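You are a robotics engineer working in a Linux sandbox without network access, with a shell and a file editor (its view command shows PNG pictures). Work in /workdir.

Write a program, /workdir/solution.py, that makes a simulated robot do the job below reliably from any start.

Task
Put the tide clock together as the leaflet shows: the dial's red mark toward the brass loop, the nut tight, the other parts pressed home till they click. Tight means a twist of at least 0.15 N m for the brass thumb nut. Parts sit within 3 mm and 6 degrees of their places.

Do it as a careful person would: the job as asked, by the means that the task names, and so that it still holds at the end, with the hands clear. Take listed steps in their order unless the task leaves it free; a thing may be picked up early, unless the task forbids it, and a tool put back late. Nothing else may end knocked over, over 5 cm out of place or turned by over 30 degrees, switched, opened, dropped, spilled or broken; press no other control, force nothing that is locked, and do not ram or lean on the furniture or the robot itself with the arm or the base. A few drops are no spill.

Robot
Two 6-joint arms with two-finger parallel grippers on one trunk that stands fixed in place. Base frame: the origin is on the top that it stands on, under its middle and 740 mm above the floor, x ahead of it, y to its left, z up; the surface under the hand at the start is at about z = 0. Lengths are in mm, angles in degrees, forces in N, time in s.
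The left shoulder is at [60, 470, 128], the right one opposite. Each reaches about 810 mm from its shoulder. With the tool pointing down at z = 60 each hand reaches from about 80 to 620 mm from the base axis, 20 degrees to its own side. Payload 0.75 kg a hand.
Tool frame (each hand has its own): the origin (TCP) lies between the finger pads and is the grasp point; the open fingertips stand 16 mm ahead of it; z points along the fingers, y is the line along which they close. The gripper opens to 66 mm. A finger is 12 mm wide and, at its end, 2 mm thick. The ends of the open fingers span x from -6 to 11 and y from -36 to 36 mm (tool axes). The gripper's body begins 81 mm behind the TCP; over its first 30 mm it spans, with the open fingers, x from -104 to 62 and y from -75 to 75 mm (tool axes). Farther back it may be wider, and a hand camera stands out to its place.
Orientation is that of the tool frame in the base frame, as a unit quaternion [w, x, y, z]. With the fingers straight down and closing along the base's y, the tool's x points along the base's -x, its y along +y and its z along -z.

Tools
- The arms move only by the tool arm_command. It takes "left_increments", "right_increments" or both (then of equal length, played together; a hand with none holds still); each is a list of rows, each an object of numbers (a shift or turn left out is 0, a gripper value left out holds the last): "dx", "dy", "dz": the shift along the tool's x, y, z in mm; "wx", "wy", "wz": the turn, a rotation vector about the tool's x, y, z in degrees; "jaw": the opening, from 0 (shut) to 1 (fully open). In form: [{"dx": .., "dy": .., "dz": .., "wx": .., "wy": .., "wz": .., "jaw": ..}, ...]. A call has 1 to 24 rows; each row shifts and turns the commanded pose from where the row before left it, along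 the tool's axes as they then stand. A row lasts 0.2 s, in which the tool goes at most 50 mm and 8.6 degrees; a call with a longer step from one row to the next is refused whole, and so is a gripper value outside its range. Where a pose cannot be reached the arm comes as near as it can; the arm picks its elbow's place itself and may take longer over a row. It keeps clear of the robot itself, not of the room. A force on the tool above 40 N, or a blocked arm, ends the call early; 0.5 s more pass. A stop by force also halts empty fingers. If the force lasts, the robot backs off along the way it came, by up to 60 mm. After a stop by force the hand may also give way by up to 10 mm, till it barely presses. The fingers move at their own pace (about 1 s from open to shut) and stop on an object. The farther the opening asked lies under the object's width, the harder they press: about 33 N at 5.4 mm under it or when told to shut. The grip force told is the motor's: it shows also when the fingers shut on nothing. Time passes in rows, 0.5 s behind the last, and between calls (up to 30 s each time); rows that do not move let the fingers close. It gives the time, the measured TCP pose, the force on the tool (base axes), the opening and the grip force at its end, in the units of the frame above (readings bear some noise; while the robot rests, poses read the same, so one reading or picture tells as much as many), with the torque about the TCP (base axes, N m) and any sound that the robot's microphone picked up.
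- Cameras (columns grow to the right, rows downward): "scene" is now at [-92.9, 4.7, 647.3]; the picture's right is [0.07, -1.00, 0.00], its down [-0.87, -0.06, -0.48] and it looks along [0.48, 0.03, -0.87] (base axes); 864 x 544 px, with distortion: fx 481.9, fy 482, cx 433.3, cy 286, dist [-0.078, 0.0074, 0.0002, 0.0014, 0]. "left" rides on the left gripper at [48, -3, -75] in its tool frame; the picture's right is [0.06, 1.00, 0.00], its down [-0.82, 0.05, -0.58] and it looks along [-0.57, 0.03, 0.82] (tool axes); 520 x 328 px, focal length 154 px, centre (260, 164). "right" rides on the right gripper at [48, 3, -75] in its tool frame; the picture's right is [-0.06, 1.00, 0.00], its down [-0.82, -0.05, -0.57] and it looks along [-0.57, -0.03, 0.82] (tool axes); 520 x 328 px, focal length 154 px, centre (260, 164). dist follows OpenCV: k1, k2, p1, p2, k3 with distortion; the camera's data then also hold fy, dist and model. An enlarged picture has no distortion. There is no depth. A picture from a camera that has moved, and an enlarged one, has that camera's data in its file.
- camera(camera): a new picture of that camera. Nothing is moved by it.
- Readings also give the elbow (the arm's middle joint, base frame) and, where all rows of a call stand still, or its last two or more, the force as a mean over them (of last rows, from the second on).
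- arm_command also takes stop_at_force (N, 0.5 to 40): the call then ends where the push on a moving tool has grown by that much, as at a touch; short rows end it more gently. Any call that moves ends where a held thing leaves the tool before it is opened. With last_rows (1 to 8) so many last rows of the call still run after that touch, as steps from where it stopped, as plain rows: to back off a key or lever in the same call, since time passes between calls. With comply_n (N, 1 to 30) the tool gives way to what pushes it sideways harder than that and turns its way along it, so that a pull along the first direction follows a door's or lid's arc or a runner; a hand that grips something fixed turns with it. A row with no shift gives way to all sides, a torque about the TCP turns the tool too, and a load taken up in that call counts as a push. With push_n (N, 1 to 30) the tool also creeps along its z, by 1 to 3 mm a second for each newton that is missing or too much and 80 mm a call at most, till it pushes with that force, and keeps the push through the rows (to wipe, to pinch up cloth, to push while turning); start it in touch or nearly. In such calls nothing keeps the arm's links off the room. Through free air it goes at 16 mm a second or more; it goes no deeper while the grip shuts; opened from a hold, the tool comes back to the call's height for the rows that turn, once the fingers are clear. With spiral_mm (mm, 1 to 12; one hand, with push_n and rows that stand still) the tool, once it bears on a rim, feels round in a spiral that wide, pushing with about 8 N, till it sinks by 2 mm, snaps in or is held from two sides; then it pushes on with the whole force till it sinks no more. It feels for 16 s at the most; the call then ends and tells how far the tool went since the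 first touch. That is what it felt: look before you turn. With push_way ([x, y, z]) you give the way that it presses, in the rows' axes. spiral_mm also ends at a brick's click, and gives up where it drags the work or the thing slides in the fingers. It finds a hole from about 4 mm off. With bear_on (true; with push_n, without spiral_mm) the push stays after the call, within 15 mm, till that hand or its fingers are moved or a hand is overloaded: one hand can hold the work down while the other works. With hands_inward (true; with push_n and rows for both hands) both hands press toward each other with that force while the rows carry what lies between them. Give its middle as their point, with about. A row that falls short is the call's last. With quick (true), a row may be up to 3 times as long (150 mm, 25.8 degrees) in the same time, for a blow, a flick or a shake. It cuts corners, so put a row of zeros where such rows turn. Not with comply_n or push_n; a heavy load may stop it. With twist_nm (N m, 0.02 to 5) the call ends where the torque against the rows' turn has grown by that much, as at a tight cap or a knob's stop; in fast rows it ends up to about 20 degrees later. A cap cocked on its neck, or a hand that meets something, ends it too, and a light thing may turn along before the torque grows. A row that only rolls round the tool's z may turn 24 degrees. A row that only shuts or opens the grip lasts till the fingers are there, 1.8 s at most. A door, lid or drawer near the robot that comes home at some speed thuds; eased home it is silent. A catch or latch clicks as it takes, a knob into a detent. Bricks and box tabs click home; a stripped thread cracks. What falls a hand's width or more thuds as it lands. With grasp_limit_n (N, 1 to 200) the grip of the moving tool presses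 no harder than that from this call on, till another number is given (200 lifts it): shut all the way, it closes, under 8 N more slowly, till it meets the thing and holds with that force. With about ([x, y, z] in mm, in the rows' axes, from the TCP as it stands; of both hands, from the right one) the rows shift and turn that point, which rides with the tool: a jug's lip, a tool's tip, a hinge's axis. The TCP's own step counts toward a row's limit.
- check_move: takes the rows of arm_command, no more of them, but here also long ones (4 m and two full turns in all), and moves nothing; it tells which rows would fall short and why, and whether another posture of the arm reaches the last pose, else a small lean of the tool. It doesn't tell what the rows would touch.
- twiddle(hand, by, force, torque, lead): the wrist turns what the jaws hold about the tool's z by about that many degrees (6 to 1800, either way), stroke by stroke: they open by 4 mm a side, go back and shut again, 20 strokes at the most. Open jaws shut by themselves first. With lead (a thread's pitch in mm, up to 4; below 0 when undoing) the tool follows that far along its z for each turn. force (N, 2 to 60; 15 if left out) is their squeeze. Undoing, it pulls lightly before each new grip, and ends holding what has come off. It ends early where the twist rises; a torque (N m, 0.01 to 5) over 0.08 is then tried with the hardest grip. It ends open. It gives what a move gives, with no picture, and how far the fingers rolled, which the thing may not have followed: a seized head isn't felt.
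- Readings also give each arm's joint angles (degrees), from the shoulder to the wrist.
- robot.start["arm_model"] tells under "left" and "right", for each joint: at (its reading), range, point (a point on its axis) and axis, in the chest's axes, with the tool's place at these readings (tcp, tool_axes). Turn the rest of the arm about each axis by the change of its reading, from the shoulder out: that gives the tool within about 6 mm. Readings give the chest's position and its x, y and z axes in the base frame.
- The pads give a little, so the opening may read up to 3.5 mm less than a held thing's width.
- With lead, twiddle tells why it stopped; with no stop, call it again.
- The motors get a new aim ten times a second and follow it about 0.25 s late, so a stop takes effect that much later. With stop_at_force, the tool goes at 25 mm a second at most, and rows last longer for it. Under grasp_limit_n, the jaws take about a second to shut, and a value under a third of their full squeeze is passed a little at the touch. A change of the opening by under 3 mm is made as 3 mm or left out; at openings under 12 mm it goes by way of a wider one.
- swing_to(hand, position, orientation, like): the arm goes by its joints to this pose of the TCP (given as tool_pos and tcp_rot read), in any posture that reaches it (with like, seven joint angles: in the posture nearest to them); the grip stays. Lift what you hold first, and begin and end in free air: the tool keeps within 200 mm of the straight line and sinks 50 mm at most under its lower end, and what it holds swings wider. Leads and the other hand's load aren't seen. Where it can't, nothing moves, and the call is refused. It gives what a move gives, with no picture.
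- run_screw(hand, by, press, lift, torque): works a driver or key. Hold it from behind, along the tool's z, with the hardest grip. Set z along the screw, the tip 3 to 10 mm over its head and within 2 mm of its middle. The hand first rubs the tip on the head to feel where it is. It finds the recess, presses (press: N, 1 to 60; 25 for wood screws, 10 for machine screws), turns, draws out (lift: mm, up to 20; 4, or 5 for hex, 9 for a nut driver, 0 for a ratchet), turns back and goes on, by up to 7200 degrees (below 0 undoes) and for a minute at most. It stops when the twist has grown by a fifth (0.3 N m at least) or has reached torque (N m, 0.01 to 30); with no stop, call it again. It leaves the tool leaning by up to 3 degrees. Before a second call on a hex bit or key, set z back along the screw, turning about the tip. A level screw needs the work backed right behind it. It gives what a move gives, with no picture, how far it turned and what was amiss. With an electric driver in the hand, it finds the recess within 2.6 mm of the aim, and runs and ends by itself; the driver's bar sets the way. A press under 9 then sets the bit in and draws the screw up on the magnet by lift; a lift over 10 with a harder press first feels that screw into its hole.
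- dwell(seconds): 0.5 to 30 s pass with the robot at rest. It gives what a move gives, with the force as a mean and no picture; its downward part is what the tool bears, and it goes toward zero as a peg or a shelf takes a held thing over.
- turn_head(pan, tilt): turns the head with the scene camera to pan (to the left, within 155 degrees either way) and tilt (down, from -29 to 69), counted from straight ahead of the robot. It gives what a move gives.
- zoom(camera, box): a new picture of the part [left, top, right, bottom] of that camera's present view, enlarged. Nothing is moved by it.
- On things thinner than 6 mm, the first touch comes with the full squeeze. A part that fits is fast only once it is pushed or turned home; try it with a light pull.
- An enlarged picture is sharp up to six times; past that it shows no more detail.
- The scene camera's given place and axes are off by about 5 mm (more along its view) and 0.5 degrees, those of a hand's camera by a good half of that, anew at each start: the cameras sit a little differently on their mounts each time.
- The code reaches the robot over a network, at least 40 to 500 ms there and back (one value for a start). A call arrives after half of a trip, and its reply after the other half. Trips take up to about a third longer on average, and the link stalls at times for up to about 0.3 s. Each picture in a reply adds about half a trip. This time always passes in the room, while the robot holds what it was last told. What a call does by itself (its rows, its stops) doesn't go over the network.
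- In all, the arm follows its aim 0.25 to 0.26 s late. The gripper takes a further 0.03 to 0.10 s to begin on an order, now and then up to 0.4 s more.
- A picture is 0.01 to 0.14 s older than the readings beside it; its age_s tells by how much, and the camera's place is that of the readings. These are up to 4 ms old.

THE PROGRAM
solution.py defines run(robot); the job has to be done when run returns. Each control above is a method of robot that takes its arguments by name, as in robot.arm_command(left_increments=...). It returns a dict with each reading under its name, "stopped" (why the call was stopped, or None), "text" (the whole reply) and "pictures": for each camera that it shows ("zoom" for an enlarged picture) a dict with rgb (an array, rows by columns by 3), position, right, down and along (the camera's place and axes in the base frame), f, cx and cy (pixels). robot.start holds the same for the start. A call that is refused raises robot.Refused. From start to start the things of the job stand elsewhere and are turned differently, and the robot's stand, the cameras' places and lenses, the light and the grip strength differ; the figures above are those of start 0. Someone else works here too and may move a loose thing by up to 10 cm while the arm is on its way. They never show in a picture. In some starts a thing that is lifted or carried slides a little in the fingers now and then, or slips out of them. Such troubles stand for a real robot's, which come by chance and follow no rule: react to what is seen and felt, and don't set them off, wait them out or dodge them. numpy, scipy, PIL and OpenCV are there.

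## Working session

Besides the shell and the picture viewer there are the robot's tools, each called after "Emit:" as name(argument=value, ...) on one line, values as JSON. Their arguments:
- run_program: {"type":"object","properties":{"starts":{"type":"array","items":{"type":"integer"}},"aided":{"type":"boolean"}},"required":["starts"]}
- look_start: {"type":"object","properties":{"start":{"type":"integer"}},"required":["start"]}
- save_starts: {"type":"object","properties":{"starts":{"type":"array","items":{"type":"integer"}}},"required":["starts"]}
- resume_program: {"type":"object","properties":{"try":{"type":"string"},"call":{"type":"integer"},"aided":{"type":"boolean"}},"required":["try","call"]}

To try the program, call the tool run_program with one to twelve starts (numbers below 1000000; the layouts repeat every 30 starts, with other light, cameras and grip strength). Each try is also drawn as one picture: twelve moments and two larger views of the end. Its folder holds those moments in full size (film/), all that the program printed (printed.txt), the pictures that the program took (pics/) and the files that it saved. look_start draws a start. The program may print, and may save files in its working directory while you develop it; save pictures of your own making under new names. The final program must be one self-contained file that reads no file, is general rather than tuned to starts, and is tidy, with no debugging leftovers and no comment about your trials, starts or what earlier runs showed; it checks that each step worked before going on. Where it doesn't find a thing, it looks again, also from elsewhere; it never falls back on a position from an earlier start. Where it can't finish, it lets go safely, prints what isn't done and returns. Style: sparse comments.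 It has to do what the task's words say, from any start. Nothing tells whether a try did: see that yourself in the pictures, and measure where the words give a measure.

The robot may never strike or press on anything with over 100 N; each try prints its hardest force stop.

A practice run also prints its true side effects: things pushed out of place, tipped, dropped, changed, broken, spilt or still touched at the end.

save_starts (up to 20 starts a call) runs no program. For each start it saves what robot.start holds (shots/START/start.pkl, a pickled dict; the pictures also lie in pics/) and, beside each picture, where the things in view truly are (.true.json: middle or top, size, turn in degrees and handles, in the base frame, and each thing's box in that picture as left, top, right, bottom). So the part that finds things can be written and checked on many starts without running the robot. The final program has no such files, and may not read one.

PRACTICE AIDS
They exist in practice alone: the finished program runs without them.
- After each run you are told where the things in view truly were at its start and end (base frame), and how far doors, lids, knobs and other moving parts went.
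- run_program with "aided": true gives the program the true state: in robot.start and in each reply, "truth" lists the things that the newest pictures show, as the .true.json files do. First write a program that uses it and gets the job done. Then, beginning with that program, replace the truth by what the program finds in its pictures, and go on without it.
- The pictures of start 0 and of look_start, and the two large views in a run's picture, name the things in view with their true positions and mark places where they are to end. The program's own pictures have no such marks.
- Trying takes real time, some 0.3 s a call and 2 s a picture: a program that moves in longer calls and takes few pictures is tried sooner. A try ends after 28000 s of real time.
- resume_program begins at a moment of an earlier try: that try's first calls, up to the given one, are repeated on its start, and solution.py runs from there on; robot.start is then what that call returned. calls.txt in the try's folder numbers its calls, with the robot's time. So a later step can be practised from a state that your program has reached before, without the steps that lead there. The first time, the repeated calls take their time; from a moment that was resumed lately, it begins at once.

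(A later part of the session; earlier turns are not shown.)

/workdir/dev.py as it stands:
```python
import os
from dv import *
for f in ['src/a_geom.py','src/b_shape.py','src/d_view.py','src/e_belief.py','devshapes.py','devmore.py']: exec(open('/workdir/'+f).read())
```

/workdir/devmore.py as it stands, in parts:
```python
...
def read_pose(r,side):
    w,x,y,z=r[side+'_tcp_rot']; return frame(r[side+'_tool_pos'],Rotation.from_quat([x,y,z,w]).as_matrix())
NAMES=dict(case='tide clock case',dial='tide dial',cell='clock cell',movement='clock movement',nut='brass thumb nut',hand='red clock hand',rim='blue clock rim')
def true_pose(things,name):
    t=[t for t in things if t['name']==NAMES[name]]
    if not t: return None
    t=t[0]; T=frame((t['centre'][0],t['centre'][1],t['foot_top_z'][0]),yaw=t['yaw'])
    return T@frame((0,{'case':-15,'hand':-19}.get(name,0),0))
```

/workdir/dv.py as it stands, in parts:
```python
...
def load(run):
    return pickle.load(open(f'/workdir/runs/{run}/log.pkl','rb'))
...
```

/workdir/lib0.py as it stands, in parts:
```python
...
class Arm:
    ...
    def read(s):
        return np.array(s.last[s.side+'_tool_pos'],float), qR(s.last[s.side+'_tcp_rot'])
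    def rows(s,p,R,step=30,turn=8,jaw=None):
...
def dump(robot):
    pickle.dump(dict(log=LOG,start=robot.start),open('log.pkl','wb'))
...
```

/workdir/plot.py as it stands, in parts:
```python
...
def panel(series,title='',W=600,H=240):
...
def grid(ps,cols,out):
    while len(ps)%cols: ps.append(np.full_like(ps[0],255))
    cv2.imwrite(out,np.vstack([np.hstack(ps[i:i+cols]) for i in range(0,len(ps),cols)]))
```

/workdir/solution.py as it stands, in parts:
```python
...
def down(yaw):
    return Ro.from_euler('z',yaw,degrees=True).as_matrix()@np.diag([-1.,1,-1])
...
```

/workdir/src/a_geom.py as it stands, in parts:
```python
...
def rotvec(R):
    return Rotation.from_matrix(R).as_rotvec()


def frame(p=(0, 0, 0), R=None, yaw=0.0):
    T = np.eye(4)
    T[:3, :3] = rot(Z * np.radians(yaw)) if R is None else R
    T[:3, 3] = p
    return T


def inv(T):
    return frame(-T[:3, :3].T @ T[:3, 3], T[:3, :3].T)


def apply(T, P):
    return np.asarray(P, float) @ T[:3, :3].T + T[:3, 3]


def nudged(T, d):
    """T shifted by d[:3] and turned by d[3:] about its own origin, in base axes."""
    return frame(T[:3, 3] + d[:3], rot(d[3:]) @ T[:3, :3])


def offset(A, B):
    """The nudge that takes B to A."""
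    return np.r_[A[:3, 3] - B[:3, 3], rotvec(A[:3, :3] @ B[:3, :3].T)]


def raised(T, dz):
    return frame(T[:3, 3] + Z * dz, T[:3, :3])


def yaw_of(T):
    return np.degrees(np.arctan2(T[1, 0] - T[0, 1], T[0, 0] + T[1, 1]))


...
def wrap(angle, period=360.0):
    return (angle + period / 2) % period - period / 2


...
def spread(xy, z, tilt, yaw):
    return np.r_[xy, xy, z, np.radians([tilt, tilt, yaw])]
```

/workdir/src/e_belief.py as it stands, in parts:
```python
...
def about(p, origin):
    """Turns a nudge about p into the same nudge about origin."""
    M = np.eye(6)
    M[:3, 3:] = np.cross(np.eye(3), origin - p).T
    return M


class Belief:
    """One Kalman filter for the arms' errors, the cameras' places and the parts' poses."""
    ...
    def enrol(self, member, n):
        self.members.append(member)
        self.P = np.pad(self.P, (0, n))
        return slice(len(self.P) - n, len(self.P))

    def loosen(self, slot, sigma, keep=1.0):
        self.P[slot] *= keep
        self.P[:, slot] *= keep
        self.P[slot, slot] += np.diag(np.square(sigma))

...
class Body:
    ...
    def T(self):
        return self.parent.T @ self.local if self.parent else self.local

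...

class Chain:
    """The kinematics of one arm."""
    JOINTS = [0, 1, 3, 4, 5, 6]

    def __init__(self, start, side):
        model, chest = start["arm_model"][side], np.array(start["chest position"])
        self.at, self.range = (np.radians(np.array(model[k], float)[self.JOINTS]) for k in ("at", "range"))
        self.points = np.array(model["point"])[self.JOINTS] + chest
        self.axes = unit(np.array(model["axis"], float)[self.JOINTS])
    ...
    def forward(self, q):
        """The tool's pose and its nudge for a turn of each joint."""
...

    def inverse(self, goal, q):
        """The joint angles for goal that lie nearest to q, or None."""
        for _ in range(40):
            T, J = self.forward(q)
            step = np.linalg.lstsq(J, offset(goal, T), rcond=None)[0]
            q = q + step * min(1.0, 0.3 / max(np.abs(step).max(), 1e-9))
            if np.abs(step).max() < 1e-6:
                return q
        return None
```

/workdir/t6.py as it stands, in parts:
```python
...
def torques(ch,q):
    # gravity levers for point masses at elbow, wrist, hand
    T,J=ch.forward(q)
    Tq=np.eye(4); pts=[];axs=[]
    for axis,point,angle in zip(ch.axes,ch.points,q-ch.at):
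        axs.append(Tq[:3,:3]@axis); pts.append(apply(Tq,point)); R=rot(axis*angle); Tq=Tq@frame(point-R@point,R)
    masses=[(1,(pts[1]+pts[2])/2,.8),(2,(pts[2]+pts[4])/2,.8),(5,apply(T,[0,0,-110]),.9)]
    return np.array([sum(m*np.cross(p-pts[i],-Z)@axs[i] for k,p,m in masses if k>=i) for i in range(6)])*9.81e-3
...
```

View /workdir/v/a.png

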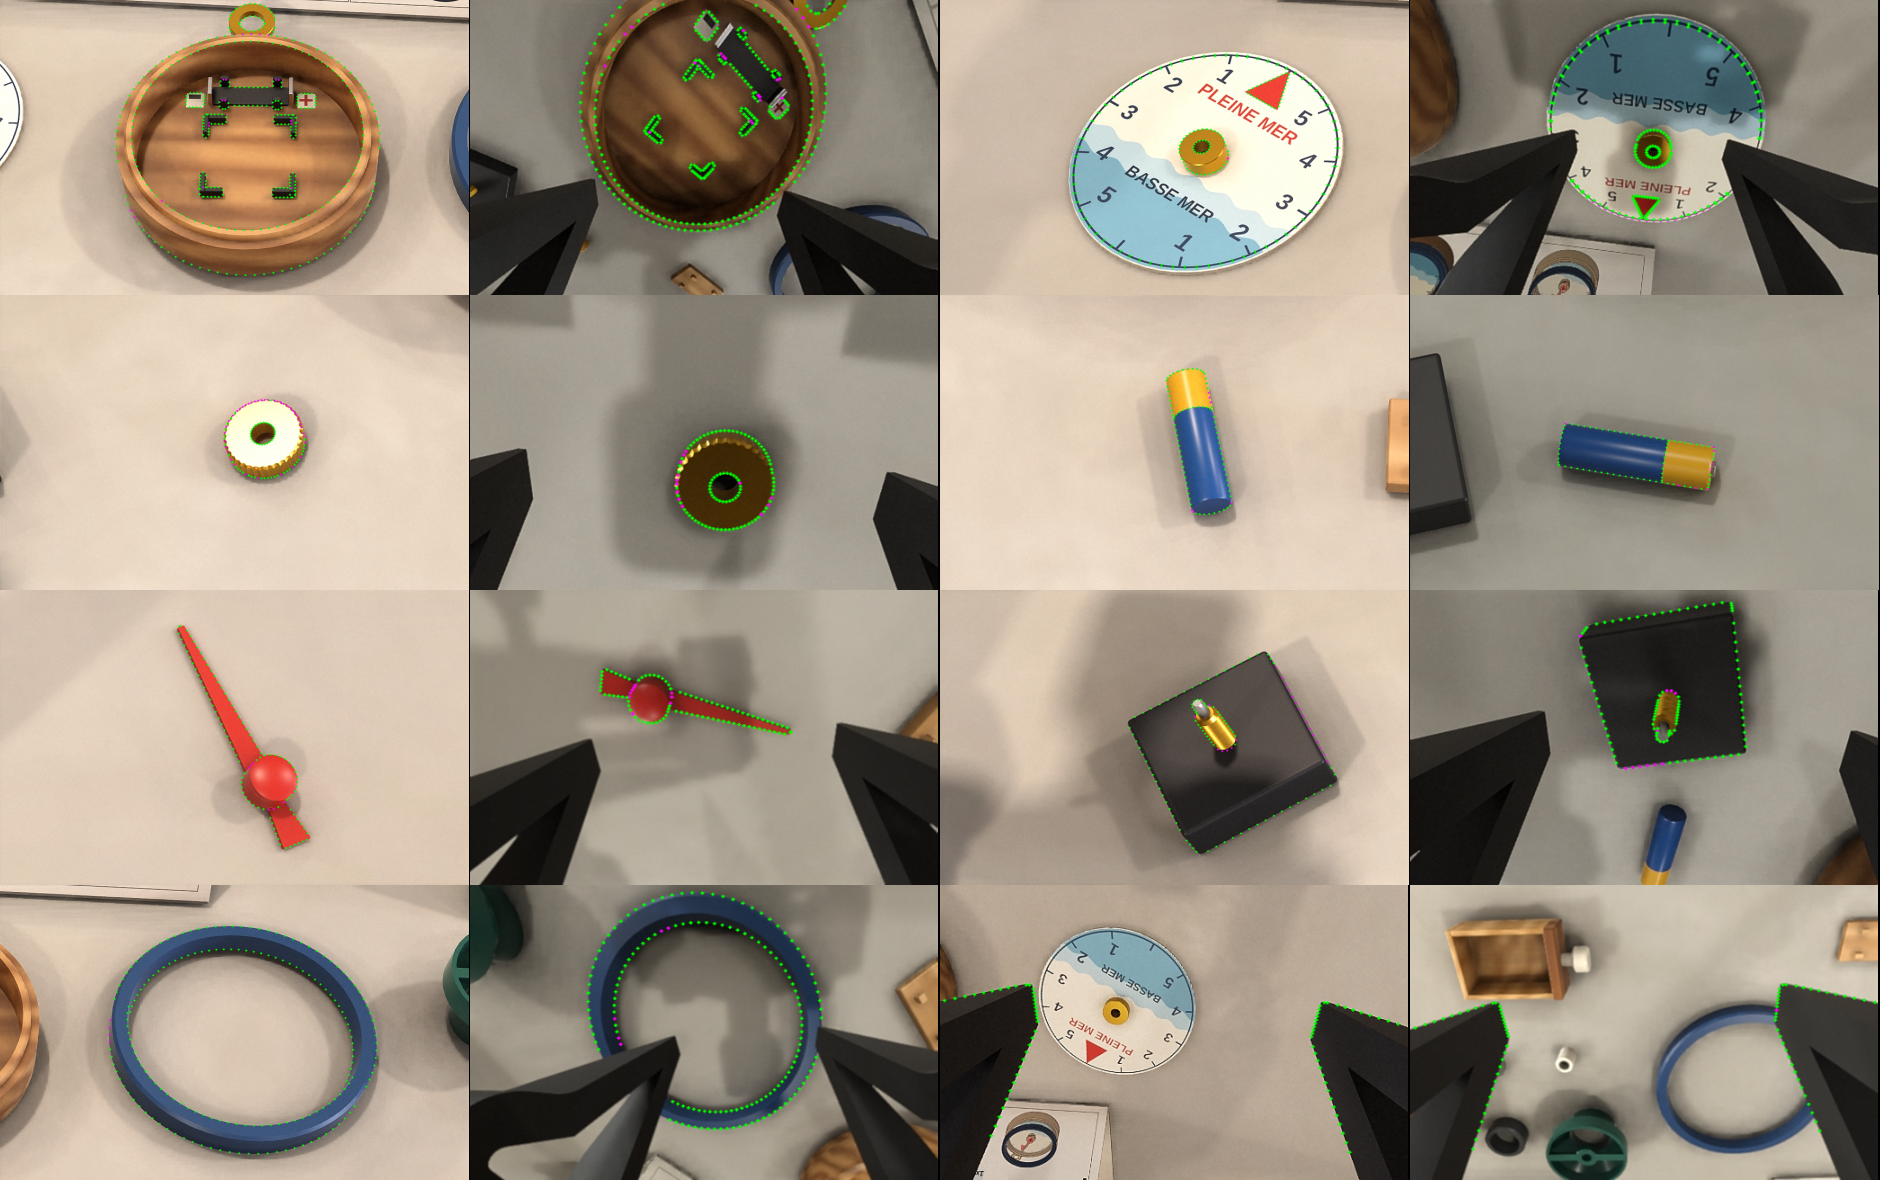

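```bash
cd /workdir
cat > t8.py <<'E'
from dev import *
exec(open('t6.py').read().split("O=pickle")[1].split('\n',1)[1].split('for run,(obs')[0])
for run in ['009_start0','009_start1','009_start2']:
    D=load(run); st=D['start']
    for side in ('left','right'):
        ch=Chain(st,side); rows=[]; prev=None
        for e in D['log']:
            if e.get('side')!=side or 'cmd' not in e: continue
            q=ch.inverse(read_pose(e['read'],side),np.radians(np.array(e['read'][side+'_joint angles'])[Chain.JOINTS]))
            qc=ch.inverse(frame(*e['cmd']),q)
            if qc is None: prev=None; continue
            # direction at the end of the straight path
            if prev is not None and prev[2]==e['tag']:
                T0,T1=prev[0],frame(*e['cmd']); d=offset(T1,T0); qb=ch.inverse(nudged(T1,-.15*d),qc)
                if qb is not None: rows.append((np.degrees(q-qc),np.degrees(qc-qb),np.degrees(qc-prev[1]),torques(ch,q)))
            prev=(frame(*e['cmd']),qc,e['tag'])
        E,Dn,Dt,Tq=map(np.array,zip(*rows))
        print(run,side)
        for i in range(6):
            m=(abs(Dt[:,i])>2)&(np.sign(Dn[:,i])==np.sign(Dt[:,i]))&(abs(Dn[:,i])>.3); s=np.sign(Dn[m,i]); t=Tq[m,i]
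            A=np.c_[np.ones(m.sum()),-s]
            if i in(1,2): A=np.c_[A,t-np.mean(Tq[:,i]),-s*(t-np.mean(Tq[:,i]))]
            x=np.linalg.lstsq(A,E[m,i],rcond=None)[0]
            print('  j',i,m.sum(),x,'rms %.2f'%np.std(E[m,i]-A@x),'tau %.1f..%.1f'%(t.min(),t.max()) if i in(1,2) else '')
E
python3 t8.py
```

```text
009_start0 left
  j 0 15 [-0.02  0.26] rms 0.13 
  j 1 21 [0.12 0.51 0.14 0.04] rms 0.16 tau 2.1..8.6
  j 2 18 [ 0.27  0.62 -1.2  -1.21] rms 0.24 tau 3.3..3.9
  j 3 13 [0.02 0.06] rms 0.32 
  j 4 16 [ 0.02 -0.02] rms 0.24 
  j 5 31 [-0.05  0.31] rms 0.33 
009_start0 right
  j 0 11 [-0.06  0.31] rms 0.10 
  j 1 12 [0.24 0.7  0.18 0.1 ] rms 0.18 tau 3.9..8.6
  j 2 15 [ 0.44  0.8  -4.02 -2.95] rms 0.30 tau 3.2..3.9
  j 3 5 [-0.25  0.07] rms 0.47 
  j 4 15 [0.03 0.02] rms 0.35 
  j 5 17 [-0.01  0.37] rms 0.22 
009_start1 left
  j 0 14 [0.07 0.3 ] rms 0.09 
  j 1 21 [ 0.45  0.66  0.21 -0.01] rms 0.19 tau 2.3..8.7
  j 2 22 [-0.25  0.46 -1.48 -0.86] rms 0.33 tau 3.3..4.0
  j 3 13 [-0.22  0.18] rms 0.29 
  j 4 22 [ 0.28 -0.03] rms 0.27 
  j 5 31 [0.25 0.3 ] rms 0.28 
009_start1 right
  j 0 12 [-0.15  0.2 ] rms 0.16 
  j 1 9 [0.22 0.69 0.12 0.11] rms 0.13 tau 4.3..8.5
  j 2 14 [ 0.5   0.88 -3.28 -2.5 ] rms 0.31 tau 3.2..3.9
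  j 3 7 [0.33 0.03] rms 0.43 
  j 4 15 [-0.05  0.16] rms 0.29 
  j 5 17 [-0.16  0.34] rms 0.24 
009_start2 left
  j 0 14 [0.01 0.31] rms 0.13 
  j 1 22 [0.5  0.65 0.14 0.04] rms 0.13 tau 2.8..8.6
  j 2 22 [-0.12  0.4  -0.75 -0.34] rms 0.22 tau 3.2..3.9
  j 3 12 [-0.11  0.13] rms 0.34 
  j 4 22 [0.21 0.05] rms 0.20 
  j 5 31 [0.02 0.31] rms 0.24 
009_start2 right
  j 0 11 [-0.07  0.1 ] rms 0.14 
  j 1 12 [0.   0.58 0.12 0.07] rms 0.12 tau 3.7..8.5
  j 2 15 [0.38 0.41 0.1  0.08] rms 0.25 tau 3.2..3.9
  j 3 5 [0.05 0.01] rms 0.38 
  j 4 15 [-0.23 -0.01] rms 0.21 
  j 5 17 [0.07 0.3 ] rms 0.33 
```

```bash
cd /workdir; cat > x.py <<'E'
from dev import *
import json
for s in range(20):
    th=json.load(open(f'shots/{s}/pics/000_scene.true.json'))['things']
    f=lambda n:(lambda T:'-' if T is None else '%4.0f %4.0f %4.0f'%(T[0,3],T[1,3],yaw_of(T)))(true_pose(th,n))
    lf=[t for t in th if t['name']=='leaflet']; cr=[t for t in th if t['name']=='cell cradle']; hp=[t for t in th if t['name']=='green hopper']
    print(s,'|'.join(f(n) for n in NAMES),'|',[(t['centre'][:2],t['yaw']) for t in lf],[t['centre'][:2] for t in cr])
print(list(NAMES),lf)
th=json.load(open(f'shots/0/pics/000_scene.true.json'))['things']
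for t in th: print(t['name'],t['centre'],t['size'])
E
python3 x.py
```

```text
0  356   63  -87| 378  294 -119| 201   32   15| 200  293   37| 216  166   -1| 101 -187  -65| 376 -156  -80 | [([589.0, 70.0], -90.0)] [[205.0, -65.0]]
1  382   27  -84| 421  236  -87| 212   41  -95| 204  126 -161|  82  247   74| 142 -171  -77| 397 -216  -86 | [([626.0, 49.0], -88.0)] [[255.0, -115.0]]
2  396  102   65| 505  340  -77| 180  126  -14| 181   -7  127| 144  243    0| 152 -200  -89| 396 -141  -88 | [([635.0, -15.0], -90.0)] [[255.0, -115.0]]
3  333   87  -81| 380  390   22| 119  189 -149| 286  242 -140|  99   -3  -82| 167 -190   86| 341 -163  -84 | [([589.0, 70.0], -90.0)] [[205.0, -65.0]]
4  329  146 -105| 261  505  -48| 276  358  -88| 350  347  108| 111  271  174| 123   50  166| 343 -116   89 | [([589.0, -490.0], -90.0), ([577.0, 69.0], -89.0)] []
5  319   34  -80| 267  319    2| 197 -196   18| 146   48 -110|  46  143   74| 110 -159  -37| 353 -208  -88 | [([575.0, 104.0], -86.0)] [[205.0, -115.0]]
6  387   28  -91| 338  226  -95| 194 -143   37| 229   -8  111| 134  253   28| 246 -224  150| 402 -194  -95 | [([639.0, 20.0], -90.0)] [[255.0, -115.0]]
7  346   86  -94| 335  306 -140| 158   34 -124| 131  199 -166|  81  105  -92|  85  -80   98| 374 -148  -87 | [([589.0, 70.0], -90.0)] [[205.0, -65.0]]
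8  320  169 -102| 386  442  -75| 150  229  -49| 230  402 -126|  35  288 -162|  81  149  -78| 335  -96  -86 | [([589.0, -490.0], -90.0)] []
9  369  139  -16| 373  387   62| 162   47 -109| 157  256  138| 228   74  -28| 143  -57   53| 403 -111 -172 | [([622.0, 112.0], -90.0)] [[255.0, -15.0]]
10  397   15  -95| 389  299 -155| 211  -35  105| 235   68  -44| 229  187  -53| 272 -206   96| 403 -197  -87 | [([639.0, 20.0], -90.0)] [[255.0, -115.0]]
11  391   23  -87| 431  212  -95| 179   33  171| 275  302 -132| 165  156   67| 142 -202  -58| 415 -202  -83 | [([630.0, -13.0], -91.0)] [[255.0, -115.0]]
12  375   23  -91| 440  243  176| 108 -168  -60| 142  172   93| 279  269  -31| 130  -17 -112| 399 -199 -113 | [([639.0, 20.0], -90.0)] [[255.0, -115.0]]
13  333  101  -93| 300  341 -114| 219 -199   80| 115  320  103| 155   41    9| 139  185  -59| 344 -154  -90 | [([566.0, 49.0], -90.0), ([589.0, -540.0], -90.0)] [[205.0, -65.0]]
14  392   18  -91| 348  351   18| 314  162    3| 234  -23  -94| 177  352    6| 167 -214  104| 416 -184  -86 | [([626.0, 34.0], -91.0)] [[255.0, -115.0]]
15  330   92  -94| 358  368  135| 169   19  108|  88  313  -86| 134  114  -27| 114  -69   40| 369 -135   10 | [([589.0, 70.0], -90.0)] [[205.0, -65.0]]
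16  400   52  179| 313  339 -117| 116 -181  130| 244  119   21| 173  185   58| 199   17  121| 384 -188  -91 | [([618.0, -14.0], -88.0)] [[255.0, -115.0]]
17  391   39  -94| 430  244  -92| 183  -93  -50| 267  246  129| 257   96   66| 181 -171  176| 403 -176  171 | [([631.0, 10.0], -88.0)] [[255.0, -115.0]]
18  353   82  -94| 420  270  -90| 197  -95  174| 192  171  -82| 444  386  -18| 149   53  141| 394 -115  -89 | [([622.0, 92.0], -93.0)] [[255.0, -65.0]]
19  398   11  -90| 334  196 -172| 220  -47  -58| 252   31   15| 316  345  -49| 122  -44   60| 416 -189  -89 | [([639.0, 20.0], -90.0)] [[255.0, -115.0]]
['case', 'dial', 'cell', 'movement', 'nut', 'hand', 'rim'] [{'name': 'leaflet', 'centre': [639.0, 20.0, 133.0], 'size': [420.0, 193.0, 265.0], 'yaw': -90.0, 'tilt': 0, 'foot_top_z': [0.0, 265.0], 'box': [439, -27, 731, 190]}]
tide clock case [371.0, 64.0, 21.0] [170.0, 200.0, 41.0]
tide dial [378.0, 294.0, 6.0] [146.0, 146.0, 12.0]
clock cell [201.0, 32.0, 7.0] [50.0, 14.0, 14.0]
clock movement [200.0, 293.0, 23.0] [54.0, 54.0, 47.0]
brass thumb nut [216.0, 166.0, 4.0] [28.0, 28.0, 8.0]
red clock hand [118.0, -179.0, 6.0] [15.0, 78.0, 12.0]
blue clock rim [376.0, -156.0, 9.0] [172.0, 172.0, 18.0]
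cell cradle [205.0, -65.0, 7.0] [64.0, 32.0, 14.0]
green hopper [405.0, -325.0, 25.0] [84.0, 82.0, 49.0]
white sleeve [310.0, -340.0, 11.0] [16.0, 16.0, 22.0]
leaflet [589.0, 70.0, 133.0] [420.0, 193.0, 265.0]
grounds tray [210.0, -359.0, 19.0] [56.0, 106.0, 38.0]
cone burr [320.0, -420.0, 13.0] [30.0, 30.0, 26.0]
ring burr [410.0, -420.0, 10.0] [44.0, 43.0, 20.0]
```

View /workdir/runs/009_start2/film.png

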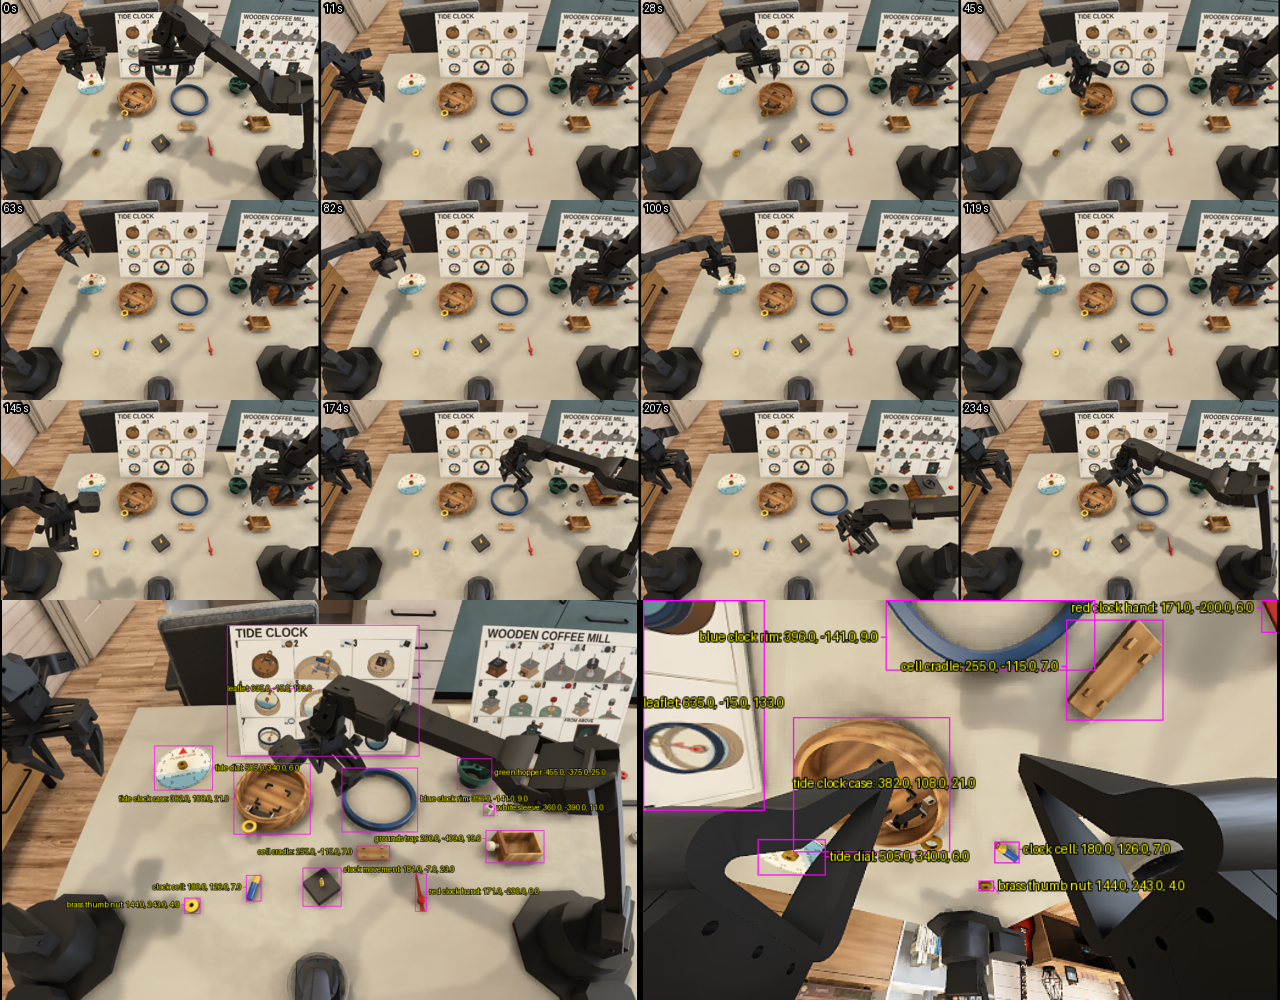

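```bash
cd /workdir; python3 - <<'E'
s=open('src/e_belief.py').read()
a=s.index('class Chain:')
open('src/e_belief.py','w').write(s[:a].rstrip()+'\n')
open('src/f_arm.py','w').write('''

# ---------------------------------------------------------------- arms

'''+s[a:]+'''

class Blocked(Exception):
    """A move that was meant to be free did not get through."""


class Arm:
    """Knows where the tool truly is, and moves it with allowance for the joints' friction."""
    PLAY = np.radians([0.3, 0.62, 0.58, 0.12, 0.1, 0.3])
    STRAY = spread(0.35, 0.3, 0.12, 0.1)
    SPAN = 596.0
    JAW = 66.0

    def __init__(self, robot, belief, side):
        self.robot, self.belief, self.side = robot, belief, side
        self.chain = Chain(robot.start, side)
        self.shoulder = frame(self.chain.points[1])
        # Errors of the joints' zeros, of the shoulder's pose, and what strays with the posture.
        self.errors, self.slot = np.zeros(18), belief.enrol(self, 18)
        belief.loosen(self.slot, np.r_[np.radians([0.8, 0.6, 0.6, 2.5, 2, 2.5]), spread(5, 2, 0.3, 0.01), self.STRAY])
        self.q = self.chain.at
        self.read(robot.start)
        self.aim, self.lag = self.q, np.zeros(6)

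    def correct(self, d):
        self.errors += d

    def stand(self):
        return nudged(self.shoulder, self.errors[6:12]) @ inv(self.shoulder)

    def jacobian(self, origin):
        J, T = np.zeros((6, len(self.belief.P))), self.T
        Jq = self.chain.forward(self.q + self.errors[:6])[1]
        tool = about(T[:3, 3], origin)
        J[:, self.slot] = np.hstack([tool @ Jq, about(self.shoulder[:3, 3], origin), tool])
        return J

    @property
    def T(self):
        return nudged(self.stand() @ self.chain.forward(self.q + self.errors[:6])[0], self.errors[12:])

    def joints(self, goal):
        """The readings at which the tool is truly at goal, or None if it can't get there."""
        goal = inv(self.stand()) @ nudged(goal, -self.errors[12:])
        wrist = apply(goal, (0, 0, -200)) - self.shoulder[:3, 3]
        if np.linalg.norm(wrist) > self.SPAN:
            return None
        q = np.array([self.chain.axes[0, 2] * np.arctan2(wrist[1], wrist[0]), 0.3, 1.3, 0, np.pi - 1.6, 0])
        T, J = self.chain.forward(q)
        q[5] = offset(goal, T)[3:] @ J[3:, 5]
        q = self.chain.inverse(goal, q)
        if q is None:
            return None
        q = wrap(q - self.errors[:6], 2 * np.pi)
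        return q if self.chain.margin(q) > np.radians(2) else None

    def read(self, reply):
        w, x, y, z = reply[self.side + "_tcp_rot"]
        self.told = frame(reply[self.side + "_tool_pos"], Rotation.from_quat([x, y, z, w]).as_matrix())
        self.opening = reply[self.side + "_grip_width"]
        self.force = np.array(reply[self.side + "_force"])
        self.follow(self.told, np.radians(reply[self.side + "_joint angles"])[Chain.JOINTS])

    def follow(self, told, guess):
        q = self.chain.inverse(told, guess)
        q = guess if q is None else q
        keep = np.exp(-np.linalg.norm(q - self.q) / 0.6)
        self.errors[12:] *= keep
        self.belief.loosen(slice(self.slot.stop - 6, self.slot.stop), self.STRAY * np.sqrt(1 - keep ** 2), keep)
        self.q = q

    def send(self, rows, **options):
        """Plays rows; a call that may leave the command elsewhere starts its tracking afresh."""
        before = self.q
        for i in range(0, len(rows), 24):
            reply = self.robot.arm_command(**{self.side + "_increments": rows[i:i + 24]}, **options)
            self.read(reply)
            if reply["stopped"]:
                break
        if reply["stopped"] or "push_n" in options:
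            self.aim, self.lag = self.q, np.zeros(6)
        way = np.where(np.abs(self.q - before) > np.radians(0.2), np.sign(self.q - before), 0)
        slack = np.where(way, way * self.PLAY, np.clip(self.aim + self.lag - self.q, -self.PLAY, self.PLAY))
        self.lag = self.q + slack - self.aim
        return reply

    def rows(self, q, pace):
        """Rows that first take up the slack in the joints, then go straight to the readings q."""
        wish = q - self.q
        way = np.clip(wish / np.radians(0.06), -1, 1)
        start = self.aim + way * np.maximum(0.85 * self.PLAY - np.sign(way) * (self.aim + self.lag - self.q), 0)
        A, B = self.chain.forward(start)[0], self.chain.forward(start + wish)[0]
        path = [self.chain.forward(self.aim)[0], A]
        turn = np.degrees(np.abs(wish[1:].sum() - wish[3] - wish[5]) + np.abs(wish[[0, 3, 5]]).sum())
        for s in np.linspace(0, 1, 1 + int(np.ceil(max(np.linalg.norm(B[:3, 3] - A[:3, 3]) / pace, turn / 8, 1))))[1:]:
            path.append(frame((1 - s) * A[:3, 3] + s * B[:3, 3], self.chain.forward(start + s * wish)[0][:3, :3]))
        self.aim = start + wish
        steps = [inv(a) @ b for a, b in zip(path, path[1:])]
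        return [row(*T[:3, 3], *np.degrees(rotvec(T[:3, :3]))) for T in steps]

    def glide(self, q, pace=35.0):
        if self.send(self.rows(q, pace) + [row()])["stopped"]:
            raise Blocked(f"the {self.side} arm was stopped on its way")

    def go(self, goal, pace=35.0):
        q = self.joints(goal)
        if q is None:
            raise Blocked(f"the {self.side} arm can't reach its goal")
        self.glide(q, pace)

    def settle(self, goal, within=0.3, tip=np.eye(4)):
        """Brings tip, a pose that rides on the tool, to goal; the last bit is left to the wrist."""
        scale = spread(within, 4 * within, 2.5 * within, 1.5 * within)
        for _ in range(10):
            here = self.T @ tip
            miss = offset(goal, here)
            if np.abs(miss / scale).max() < 1 and np.hypot(*miss[:2]) < within:
                return True
            J = (about(self.T[:3, 3], here[:3, 3]) @ self.chain.forward(self.q)[1])[:, 3:] / scale[:, None]
            weight = np.array([3, 3, 1, 1, 1, 2])
            turn = np.linalg.lstsq(J * weight[:, None], miss / scale * weight, rcond=None)[0]
            if np.abs(miss / scale - J @ turn).max() < 0.8:
                self.glide(self.q + np.r_[0, 0, 0, turn])
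            else:
                self.go(goal @ inv(tip), 15.0)
        return False


def row(dx=0.0, dy=0.0, dz=0.0, wx=0.0, wy=0.0, wz=0.0):
    return dict(dx=float(dx), dy=float(dy), dz=float(dz), wx=float(wx), wy=float(wy), wz=float(wz))
''')
s=open('src/f_arm.py').read()
s=s.replace('''    def inverse(self, goal, q):''','''    def margin(self, q):
        return min((q - self.range[:, 0]).min(), (self.range[:, 1] - q).min())

    def inverse(self, goal, q):''')
open('src/f_arm.py','w').write(s)
s=open('src/a_geom.py').read()
s=s.replace('''def raised(''','''def down(p, yaw):
    """The tool at p with its fingers straight down."""
    return frame(p, yaw=yaw) @ np.diag([-1.0, 1, -1, 1])


def raised(''')
open('src/a_geom.py','w').write(s)
E
sed -i "s#'src/e_belief.py',#'src/e_belief.py','src/f_arm.py',#" dev.py
cat > build.py <<'E'
import sys,glob
s=''.join(open(f).read() for f in sorted(glob.glob('/workdir/src/*.py')))
for f in sys.argv[1:]: s+='\n\n'+open(f).read()
open('/workdir/solution.py','w').write(s); compile(s,'s','exec')
E
cat > e6.py <<'E'
def run(robot):
    np.set_printoptions(precision=2,suppress=True,linewidth=170)
    B=Belief(); L=Arm(robot,B,'left'); R=Arm(robot,B,'right')
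    R.go(down((200,-300,280),0))
    rng=np.random.default_rng(0); old=L.send
    def send(rows,**k):
        q0=L.q; r=old(rows,**k); n[0]+=1
        if goal[0] is not None:
            m=offset(goal[0],L.T); print('   ',len(rows),m[:3],np.degrees(m[3:]),'dq',np.degrees(L.q-q0),'left',np.degrees(L.joints(goal[0])-L.q))
        return r
    n=[0]; goal=[None]; L.send=send
    for p in [(356,63),(390,15),(200,250),(330,150),(440,20),(100,280)]:
        G=down((*p,90),rng.uniform(-150,60)); goal[0]=None
        L.go(raised(L.T,150-L.T[2,3])); L.go(raised(G,60)); L.go(raised(G,25))
        for dz in (10,3):
            print('goal',p,dz); n[0]=0; goal[0]=raised(G,dz); ok=L.settle(goal[0]); print('RES',ok,n[0])
        for dz in (0,-4,-10):
            goal[0]=raised(G,dz); L.go(goal[0],4)
E
python3 build.py e6.py
```

```text
(no output)
```

Emit:
run_program(starts=[0])

```text
start 0: the program crashed; ended at 31 s after 21 calls; force stops 0; side effects: none; picture: runs/010_start0/film.png
truly, at the start (base frame, mm): tide clock case middle [371.0, 64.0, 21.0], turned -87.0 degrees; tide dial middle [378.0, 294.0, 6.0], turned -119.0 degrees; clock cell middle [201.0, 32.0, 7.0], turned 15.0 degrees; clock movement middle [200.0, 293.0, 23.0], turned 37.0 degrees; brass thumb nut middle [216.0, 166.0, 4.0], turned -1.0 degrees; red clock hand middle [118.0, -179.0, 6.0], turned -65.0 degrees; blue clock rim middle [376.0, -156.0, 9.0], turned -80.0 degrees; cell cradle middle [205.0, -65.0, 7.0], turned -90.0 degrees; green hopper middle [405.0, -325.0, 25.0], turned -90.0 degrees; white sleeve middle [310.0, -340.0, 11.0], turned -90.0 degrees; leaflet middle [589.0, 70.0, 133.0], turned -90.0 degrees; grounds tray middle [210.0, -359.0, 19.0], turned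 -180.0 degrees; cone burr middle [320.0, -420.0, 13.0], turned -90.0 degrees; ring burr middle [410.0, -420.0, 10.0], turned -90.0 degrees
truly, at the end (base frame, mm): tide clock case middle [371.0, 64.0, 21.0], turned -87.0 degrees; tide dial middle [378.0, 294.0, 6.0], turned -119.0 degrees; clock cell middle [201.0, 32.0, 7.0], turned 15.0 degrees; clock movement middle [200.0, 293.0, 23.0], turned 37.0 degrees; brass thumb nut middle [216.0, 166.0, 4.0], turned -1.0 degrees; red clock hand middle [118.0, -179.0, 6.0], turned -65.0 degrees; blue clock rim middle [376.0, -156.0, 9.0], turned -80.0 degrees; leaflet middle [589.0, 70.0, 133.0], turned -90.0 degrees; cell cradle middle [205.0, -65.0, 7.0], turned -90.0 degrees; grounds tray middle [210.0, -359.0, 19.0], turned -180.0 degrees; white sleeve middle [310.0, -340.0, 11.0], turned -90.0 degrees; cone burr middle [320.0, -420.0, 13.0], turned -90.0 degrees; green hopper middle [405.0, -325.0, 25.0], turned -90.0 degrees; ring burr middle [410.0, -420.0, 10.0], turned -90.0 degrees; table mill box middle [370.0, -540.0, 95.0], turned -90.0 degrees
.9] [-0.45  0.06 -0.25] dq [ 0.01 -0.08  0.7  -0.24 -0.21  0.51] left [-0.08  0.08 -0.71  0.32  0.29 -0.39]
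    3 [-0.  -0.5  0.6] [-0.1   0.13 -0.25] dq [-0.05  0.02 -0.48  0.16  0.14 -0.08] left [-0.03  0.06 -0.22  0.16  0.16 -0.31]
    3 [-0.5  1.5 -0.5] [ 0.68 -0.1   0.31] dq [-0.17 -0.   -0.21  0.65 -0.28 -0.85] left [ 0.14  0.06 -0.01 -0.49  0.44  0.54]
    3 [-1.6  0.5 -1.9] [ 0.24  0.08 -0.37] dq [-0.01  0.1  -0.44 -0.41  0.59  0.75] left [ 0.14 -0.04  0.43 -0.08 -0.15 -0.21]
    3 [ 1.4 -0.2 -0.6] [-0.24 -0.08  0.2 ] dq [ 0.29 -0.09  0.4  -0.16  0.17 -0.25] left [-0.15  0.05  0.03  0.08 -0.32  0.04]
    3 [ 0.6 -0.4  1.3] [-0.19  0.26 -0.03] dq [ 0.01 -0.04  0.44 -0.25 -0.64  0.28] left [-0.16  0.09 -0.41  0.33  0.31 -0.24]
    3 [-1.9 -1.  -2.3] [ 0.21 -0.15 -0.14] dq [-0.5   0.01 -0.71  0.57  0.62 -0.48] left [ 0.34  0.08  0.3  -0.25 -0.3   0.24]
    3 [ 0.5 -0.4  1.7] [-0.31  0.28 -0.03] dq [ 0.52  0.08  0.64 -0.66 -0.55  0.52] left [-0.18  0.   -0.33  0.41  0.24 -0.28]
    3 [ 0.1  0.2 -1.9] [ 0.1  -0.13 -0.03] dq [-0.22 -0.05 -0.61  0.57  0.57 -0.32] left [ 0.04  0.05  0.28 -0.16 -0.33  0.04]
RES False 10
goal (356, 63) 3
    3 [-0.9  0.9 -1.6] [-0.    0.   -0.03] dq [ 0.02  0.54  0.49 -0.16 -1.03  0.05] left [ 0.02 -0.21  0.66  0.   -0.46 -0.  ]
    3 [ 0.3 -1.4  3.6] [-0.34  0.05 -0.03] dq [ 0.05 -0.14  1.26 -0.24 -0.87  0.1 ] left [-0.03 -0.06 -0.6   0.24  0.41 -0.1 ]
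    3 [ 0.2  0.2 -0.8] [ 0.37  0.18 -0.03] dq [-0.03 -0.39 -0.19  0.32 -0.07 -0.09] left [-0.    0.33 -0.41 -0.08  0.49 -0.01]
RES True 3
    3 [-0.1  0.3 -2.8] [-0.02 -0.11  0.43] dq [-0.02  0.47 -0.6   0.01  0.62 -0.48] left [ 0.02 -0.    0.55 -0.08 -0.63  0.46]
    4 [ 0.1 -0.4 -0.7] [ 0.03  0.23 -0.37] dq [ 0.07 -0.05  1.28 -0.25 -1.47  0.92] left [-0.05  0.23 -0.26  0.17  0.19 -0.45]
    4 [1.  0.7 1.5] [ 0.32 -0.16 -0.03] dq [-0.04  0.47  0.8   0.5  -1.28 -0.49] left [-0.01  0.05 -0.38 -0.33  0.5   0.04]
Traceback (most recent call last):
  File "solution.py", line 580, in run
    L.go(raised(L.T,150-L.T[2,3])); L.go(raised(G,60)); L.go(raised(G,25))
                                    ~~~~^^^^^^^^^^^^^^
  File "solution.py", line 542, in go
    raise Blocked(f"the {self.side} arm can't reach its goal")
<run_path>.Blocked: the left arm can't reach its goal
```

```bash
cd /workdir; cat > e6.py <<'E'
def run(robot):
    import pickle
    B=Belief(); L=Arm(robot,B,'left'); R=Arm(robot,B,'right')
    R.go(down((200,-300,280),0))
    L.go(down((356,63,140),-20)); L.go(down((356,63,90),-20)); log=[]
    def step(tag,d,n=1,still=0):
        A=L.chain.forward(L.aim)[0]; L.aim=L.aim+np.radians(d); T=inv(A)@L.chain.forward(L.aim)[0]
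        r=L.send([row(*T[:3,3]/n,*np.degrees(rotvec(T[:3,:3]))/n)]*n+[row()]*still); log.append((tag,np.degrees(L.aim),np.degrees(L.q),r['time_s'],r['left_force']))
    for i in range(5): step('zero',np.zeros(6))
    for j,s in ((0,.1),(1,.2),(2,.2),(3,.1),(4,.1),(5,.15)):
        for k in [1]*8+[0]*2+[-1]*14+[0]*2+[1]*6: step('j%d'%j,np.eye(6)[j]*s*k)
    for i in range(12): step('tiny',np.eye(6)[5]*.01*(-1)**i)
    for j in (2,4):
      for k in (1,1,-1,-1):
        step('big%d'%j,np.eye(6)[j]*k*1.5)
        for i in range(3): step('big%d'%j,np.zeros(6))
    pickle.dump(log,open('log.pkl','wb'))
E
python3 build.py e6.py; cat plot.py
```

```text
import numpy as np, cv2
COL=[(200,0,0),(0,140,0),(0,0,220),(0,140,200),(160,0,160),(90,90,90)]
def panel(series,title='',W=600,H=240):
    im=np.full((H,W,3),255,np.uint8)
    xs=np.concatenate([np.asarray(s[0],float) for s in series]); ys=np.concatenate([np.asarray(s[1],float) for s in series])
    x0,x1,y0,y1=xs.min(),xs.max(),ys.min(),ys.max(); x1+=1e-9;y1+=1e-9
    f=lambda x,y:(int(45+(x-x0)/(x1-x0)*(W-55)),int(H-20-(y-y0)/(y1-y0)*(H-35)))
    for v in np.linspace(y0,y1,5):
        cv2.line(im,f(x0,v),f(x1,v),(230,230,230)); cv2.putText(im,'%.2f'%v,(0,f(x0,v)[1]+4),0,0.38,(0,0,0))
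    for v in np.linspace(x0,x1,6): cv2.putText(im,'%.1f'%v,(f(v,y0)[0]-20,H-4),0,0.38,(0,0,0))
    if y0<0<y1: cv2.line(im,f(x0,0),f(x1,0),(150,150,150))
    for k,s in enumerate(series):
        P=[f(x,y) for x,y in zip(s[0],s[1])]
        for a,b in zip(P,P[1:]): cv2.line(im,a,b,COL[k%6],1,cv2.LINE_AA)
        for a in P: cv2.circle(im,a,2,COL[k%6],-1)
    cv2.putText(im,title,(50,12),0,0.45,(0,0,0)); return im
def grid(ps,cols,out):
    while len(ps)%cols: ps.append(np.full_like(ps[0],255))
    cv2.imwrite(out,np.vstack([np.hstack(ps[i:i+cols]) for i in range(0,len(ps),cols)]))
```

Emit:
run_program(starts=[0])

```text
start 0: the program ran to its end; ended at 229 s after 244 calls; force stops 0; side effects: none; picture: runs/011_start0/film.png
truly, at the start (base frame, mm): tide clock case middle [371.0, 64.0, 21.0], turned -87.0 degrees; tide dial middle [378.0, 294.0, 6.0], turned -119.0 degrees; clock cell middle [201.0, 32.0, 7.0], turned 15.0 degrees; clock movement middle [200.0, 293.0, 23.0], turned 37.0 degrees; brass thumb nut middle [216.0, 166.0, 4.0], turned -1.0 degrees; red clock hand middle [118.0, -179.0, 6.0], turned -65.0 degrees; blue clock rim middle [376.0, -156.0, 9.0], turned -80.0 degrees; cell cradle middle [205.0, -65.0, 7.0], turned -90.0 degrees; green hopper middle [405.0, -325.0, 25.0], turned -90.0 degrees; white sleeve middle [310.0, -340.0, 11.0], turned -90.0 degrees; leaflet middle [589.0, 70.0, 133.0], turned -90.0 degrees; grounds tray middle [210.0, -359.0, 19.0], turned -180.0 degrees; cone burr middle [320.0, -420.0, 13.0], turned -90.0 degrees; ring burr middle [410.0, -420.0, 10.0], turned -90.0 degrees
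truly, at the end (base frame, mm): tide clock case middle [371.0, 64.0, 21.0], turned -87.0 degrees; tide dial middle [378.0, 294.0, 6.0], turned -119.0 degrees; clock cell middle [201.0, 32.0, 7.0], turned 15.0 degrees; clock movement middle [200.0, 293.0, 23.0], turned 37.0 degrees; brass thumb nut middle [216.0, 166.0, 4.0], turned -1.0 degrees; red clock hand middle [118.0, -179.0, 6.0], turned -65.0 degrees; blue clock rim middle [376.0, -156.0, 9.0], turned -80.0 degrees; cell cradle middle [205.0, -65.0, 7.0], turned -90.0 degrees; leaflet middle [589.0, 70.0, 133.0], turned -90.0 degrees; grounds tray middle [210.0, -359.0, 19.0], turned -180.0 degrees; white sleeve middle [310.0, -340.0, 11.0], turned -90.0 degrees; cone burr middle [320.0, -420.0, 13.0], turned -90.0 degrees; green hopper middle [405.0, -325.0, 25.0], turned -90.0 degrees; ring burr middle [410.0, -420.0, 10.0], turned -90.0 degrees; table mill box middle [370.0, -540.0, 95.0], turned -90.0 degrees
```

```bash
cd /workdir; cat > x.py <<'E'
import pickle,numpy as np
from plot import *
L=pickle.load(open('runs/011_start0/log.pkl','rb'))
A=np.array([l[1] for l in L]);Q=np.array([l[2] for l in L]); n=np.arange(len(L))
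grid([panel([(n,A[:,j]-A[0,j]),(n,Q[:,j]-A[0,j])],'j%d aim red? read green'%j,1800,190) for j in range(6)],1,'v/a.png')
E
python3 x.py
```

```text
(no output)
```

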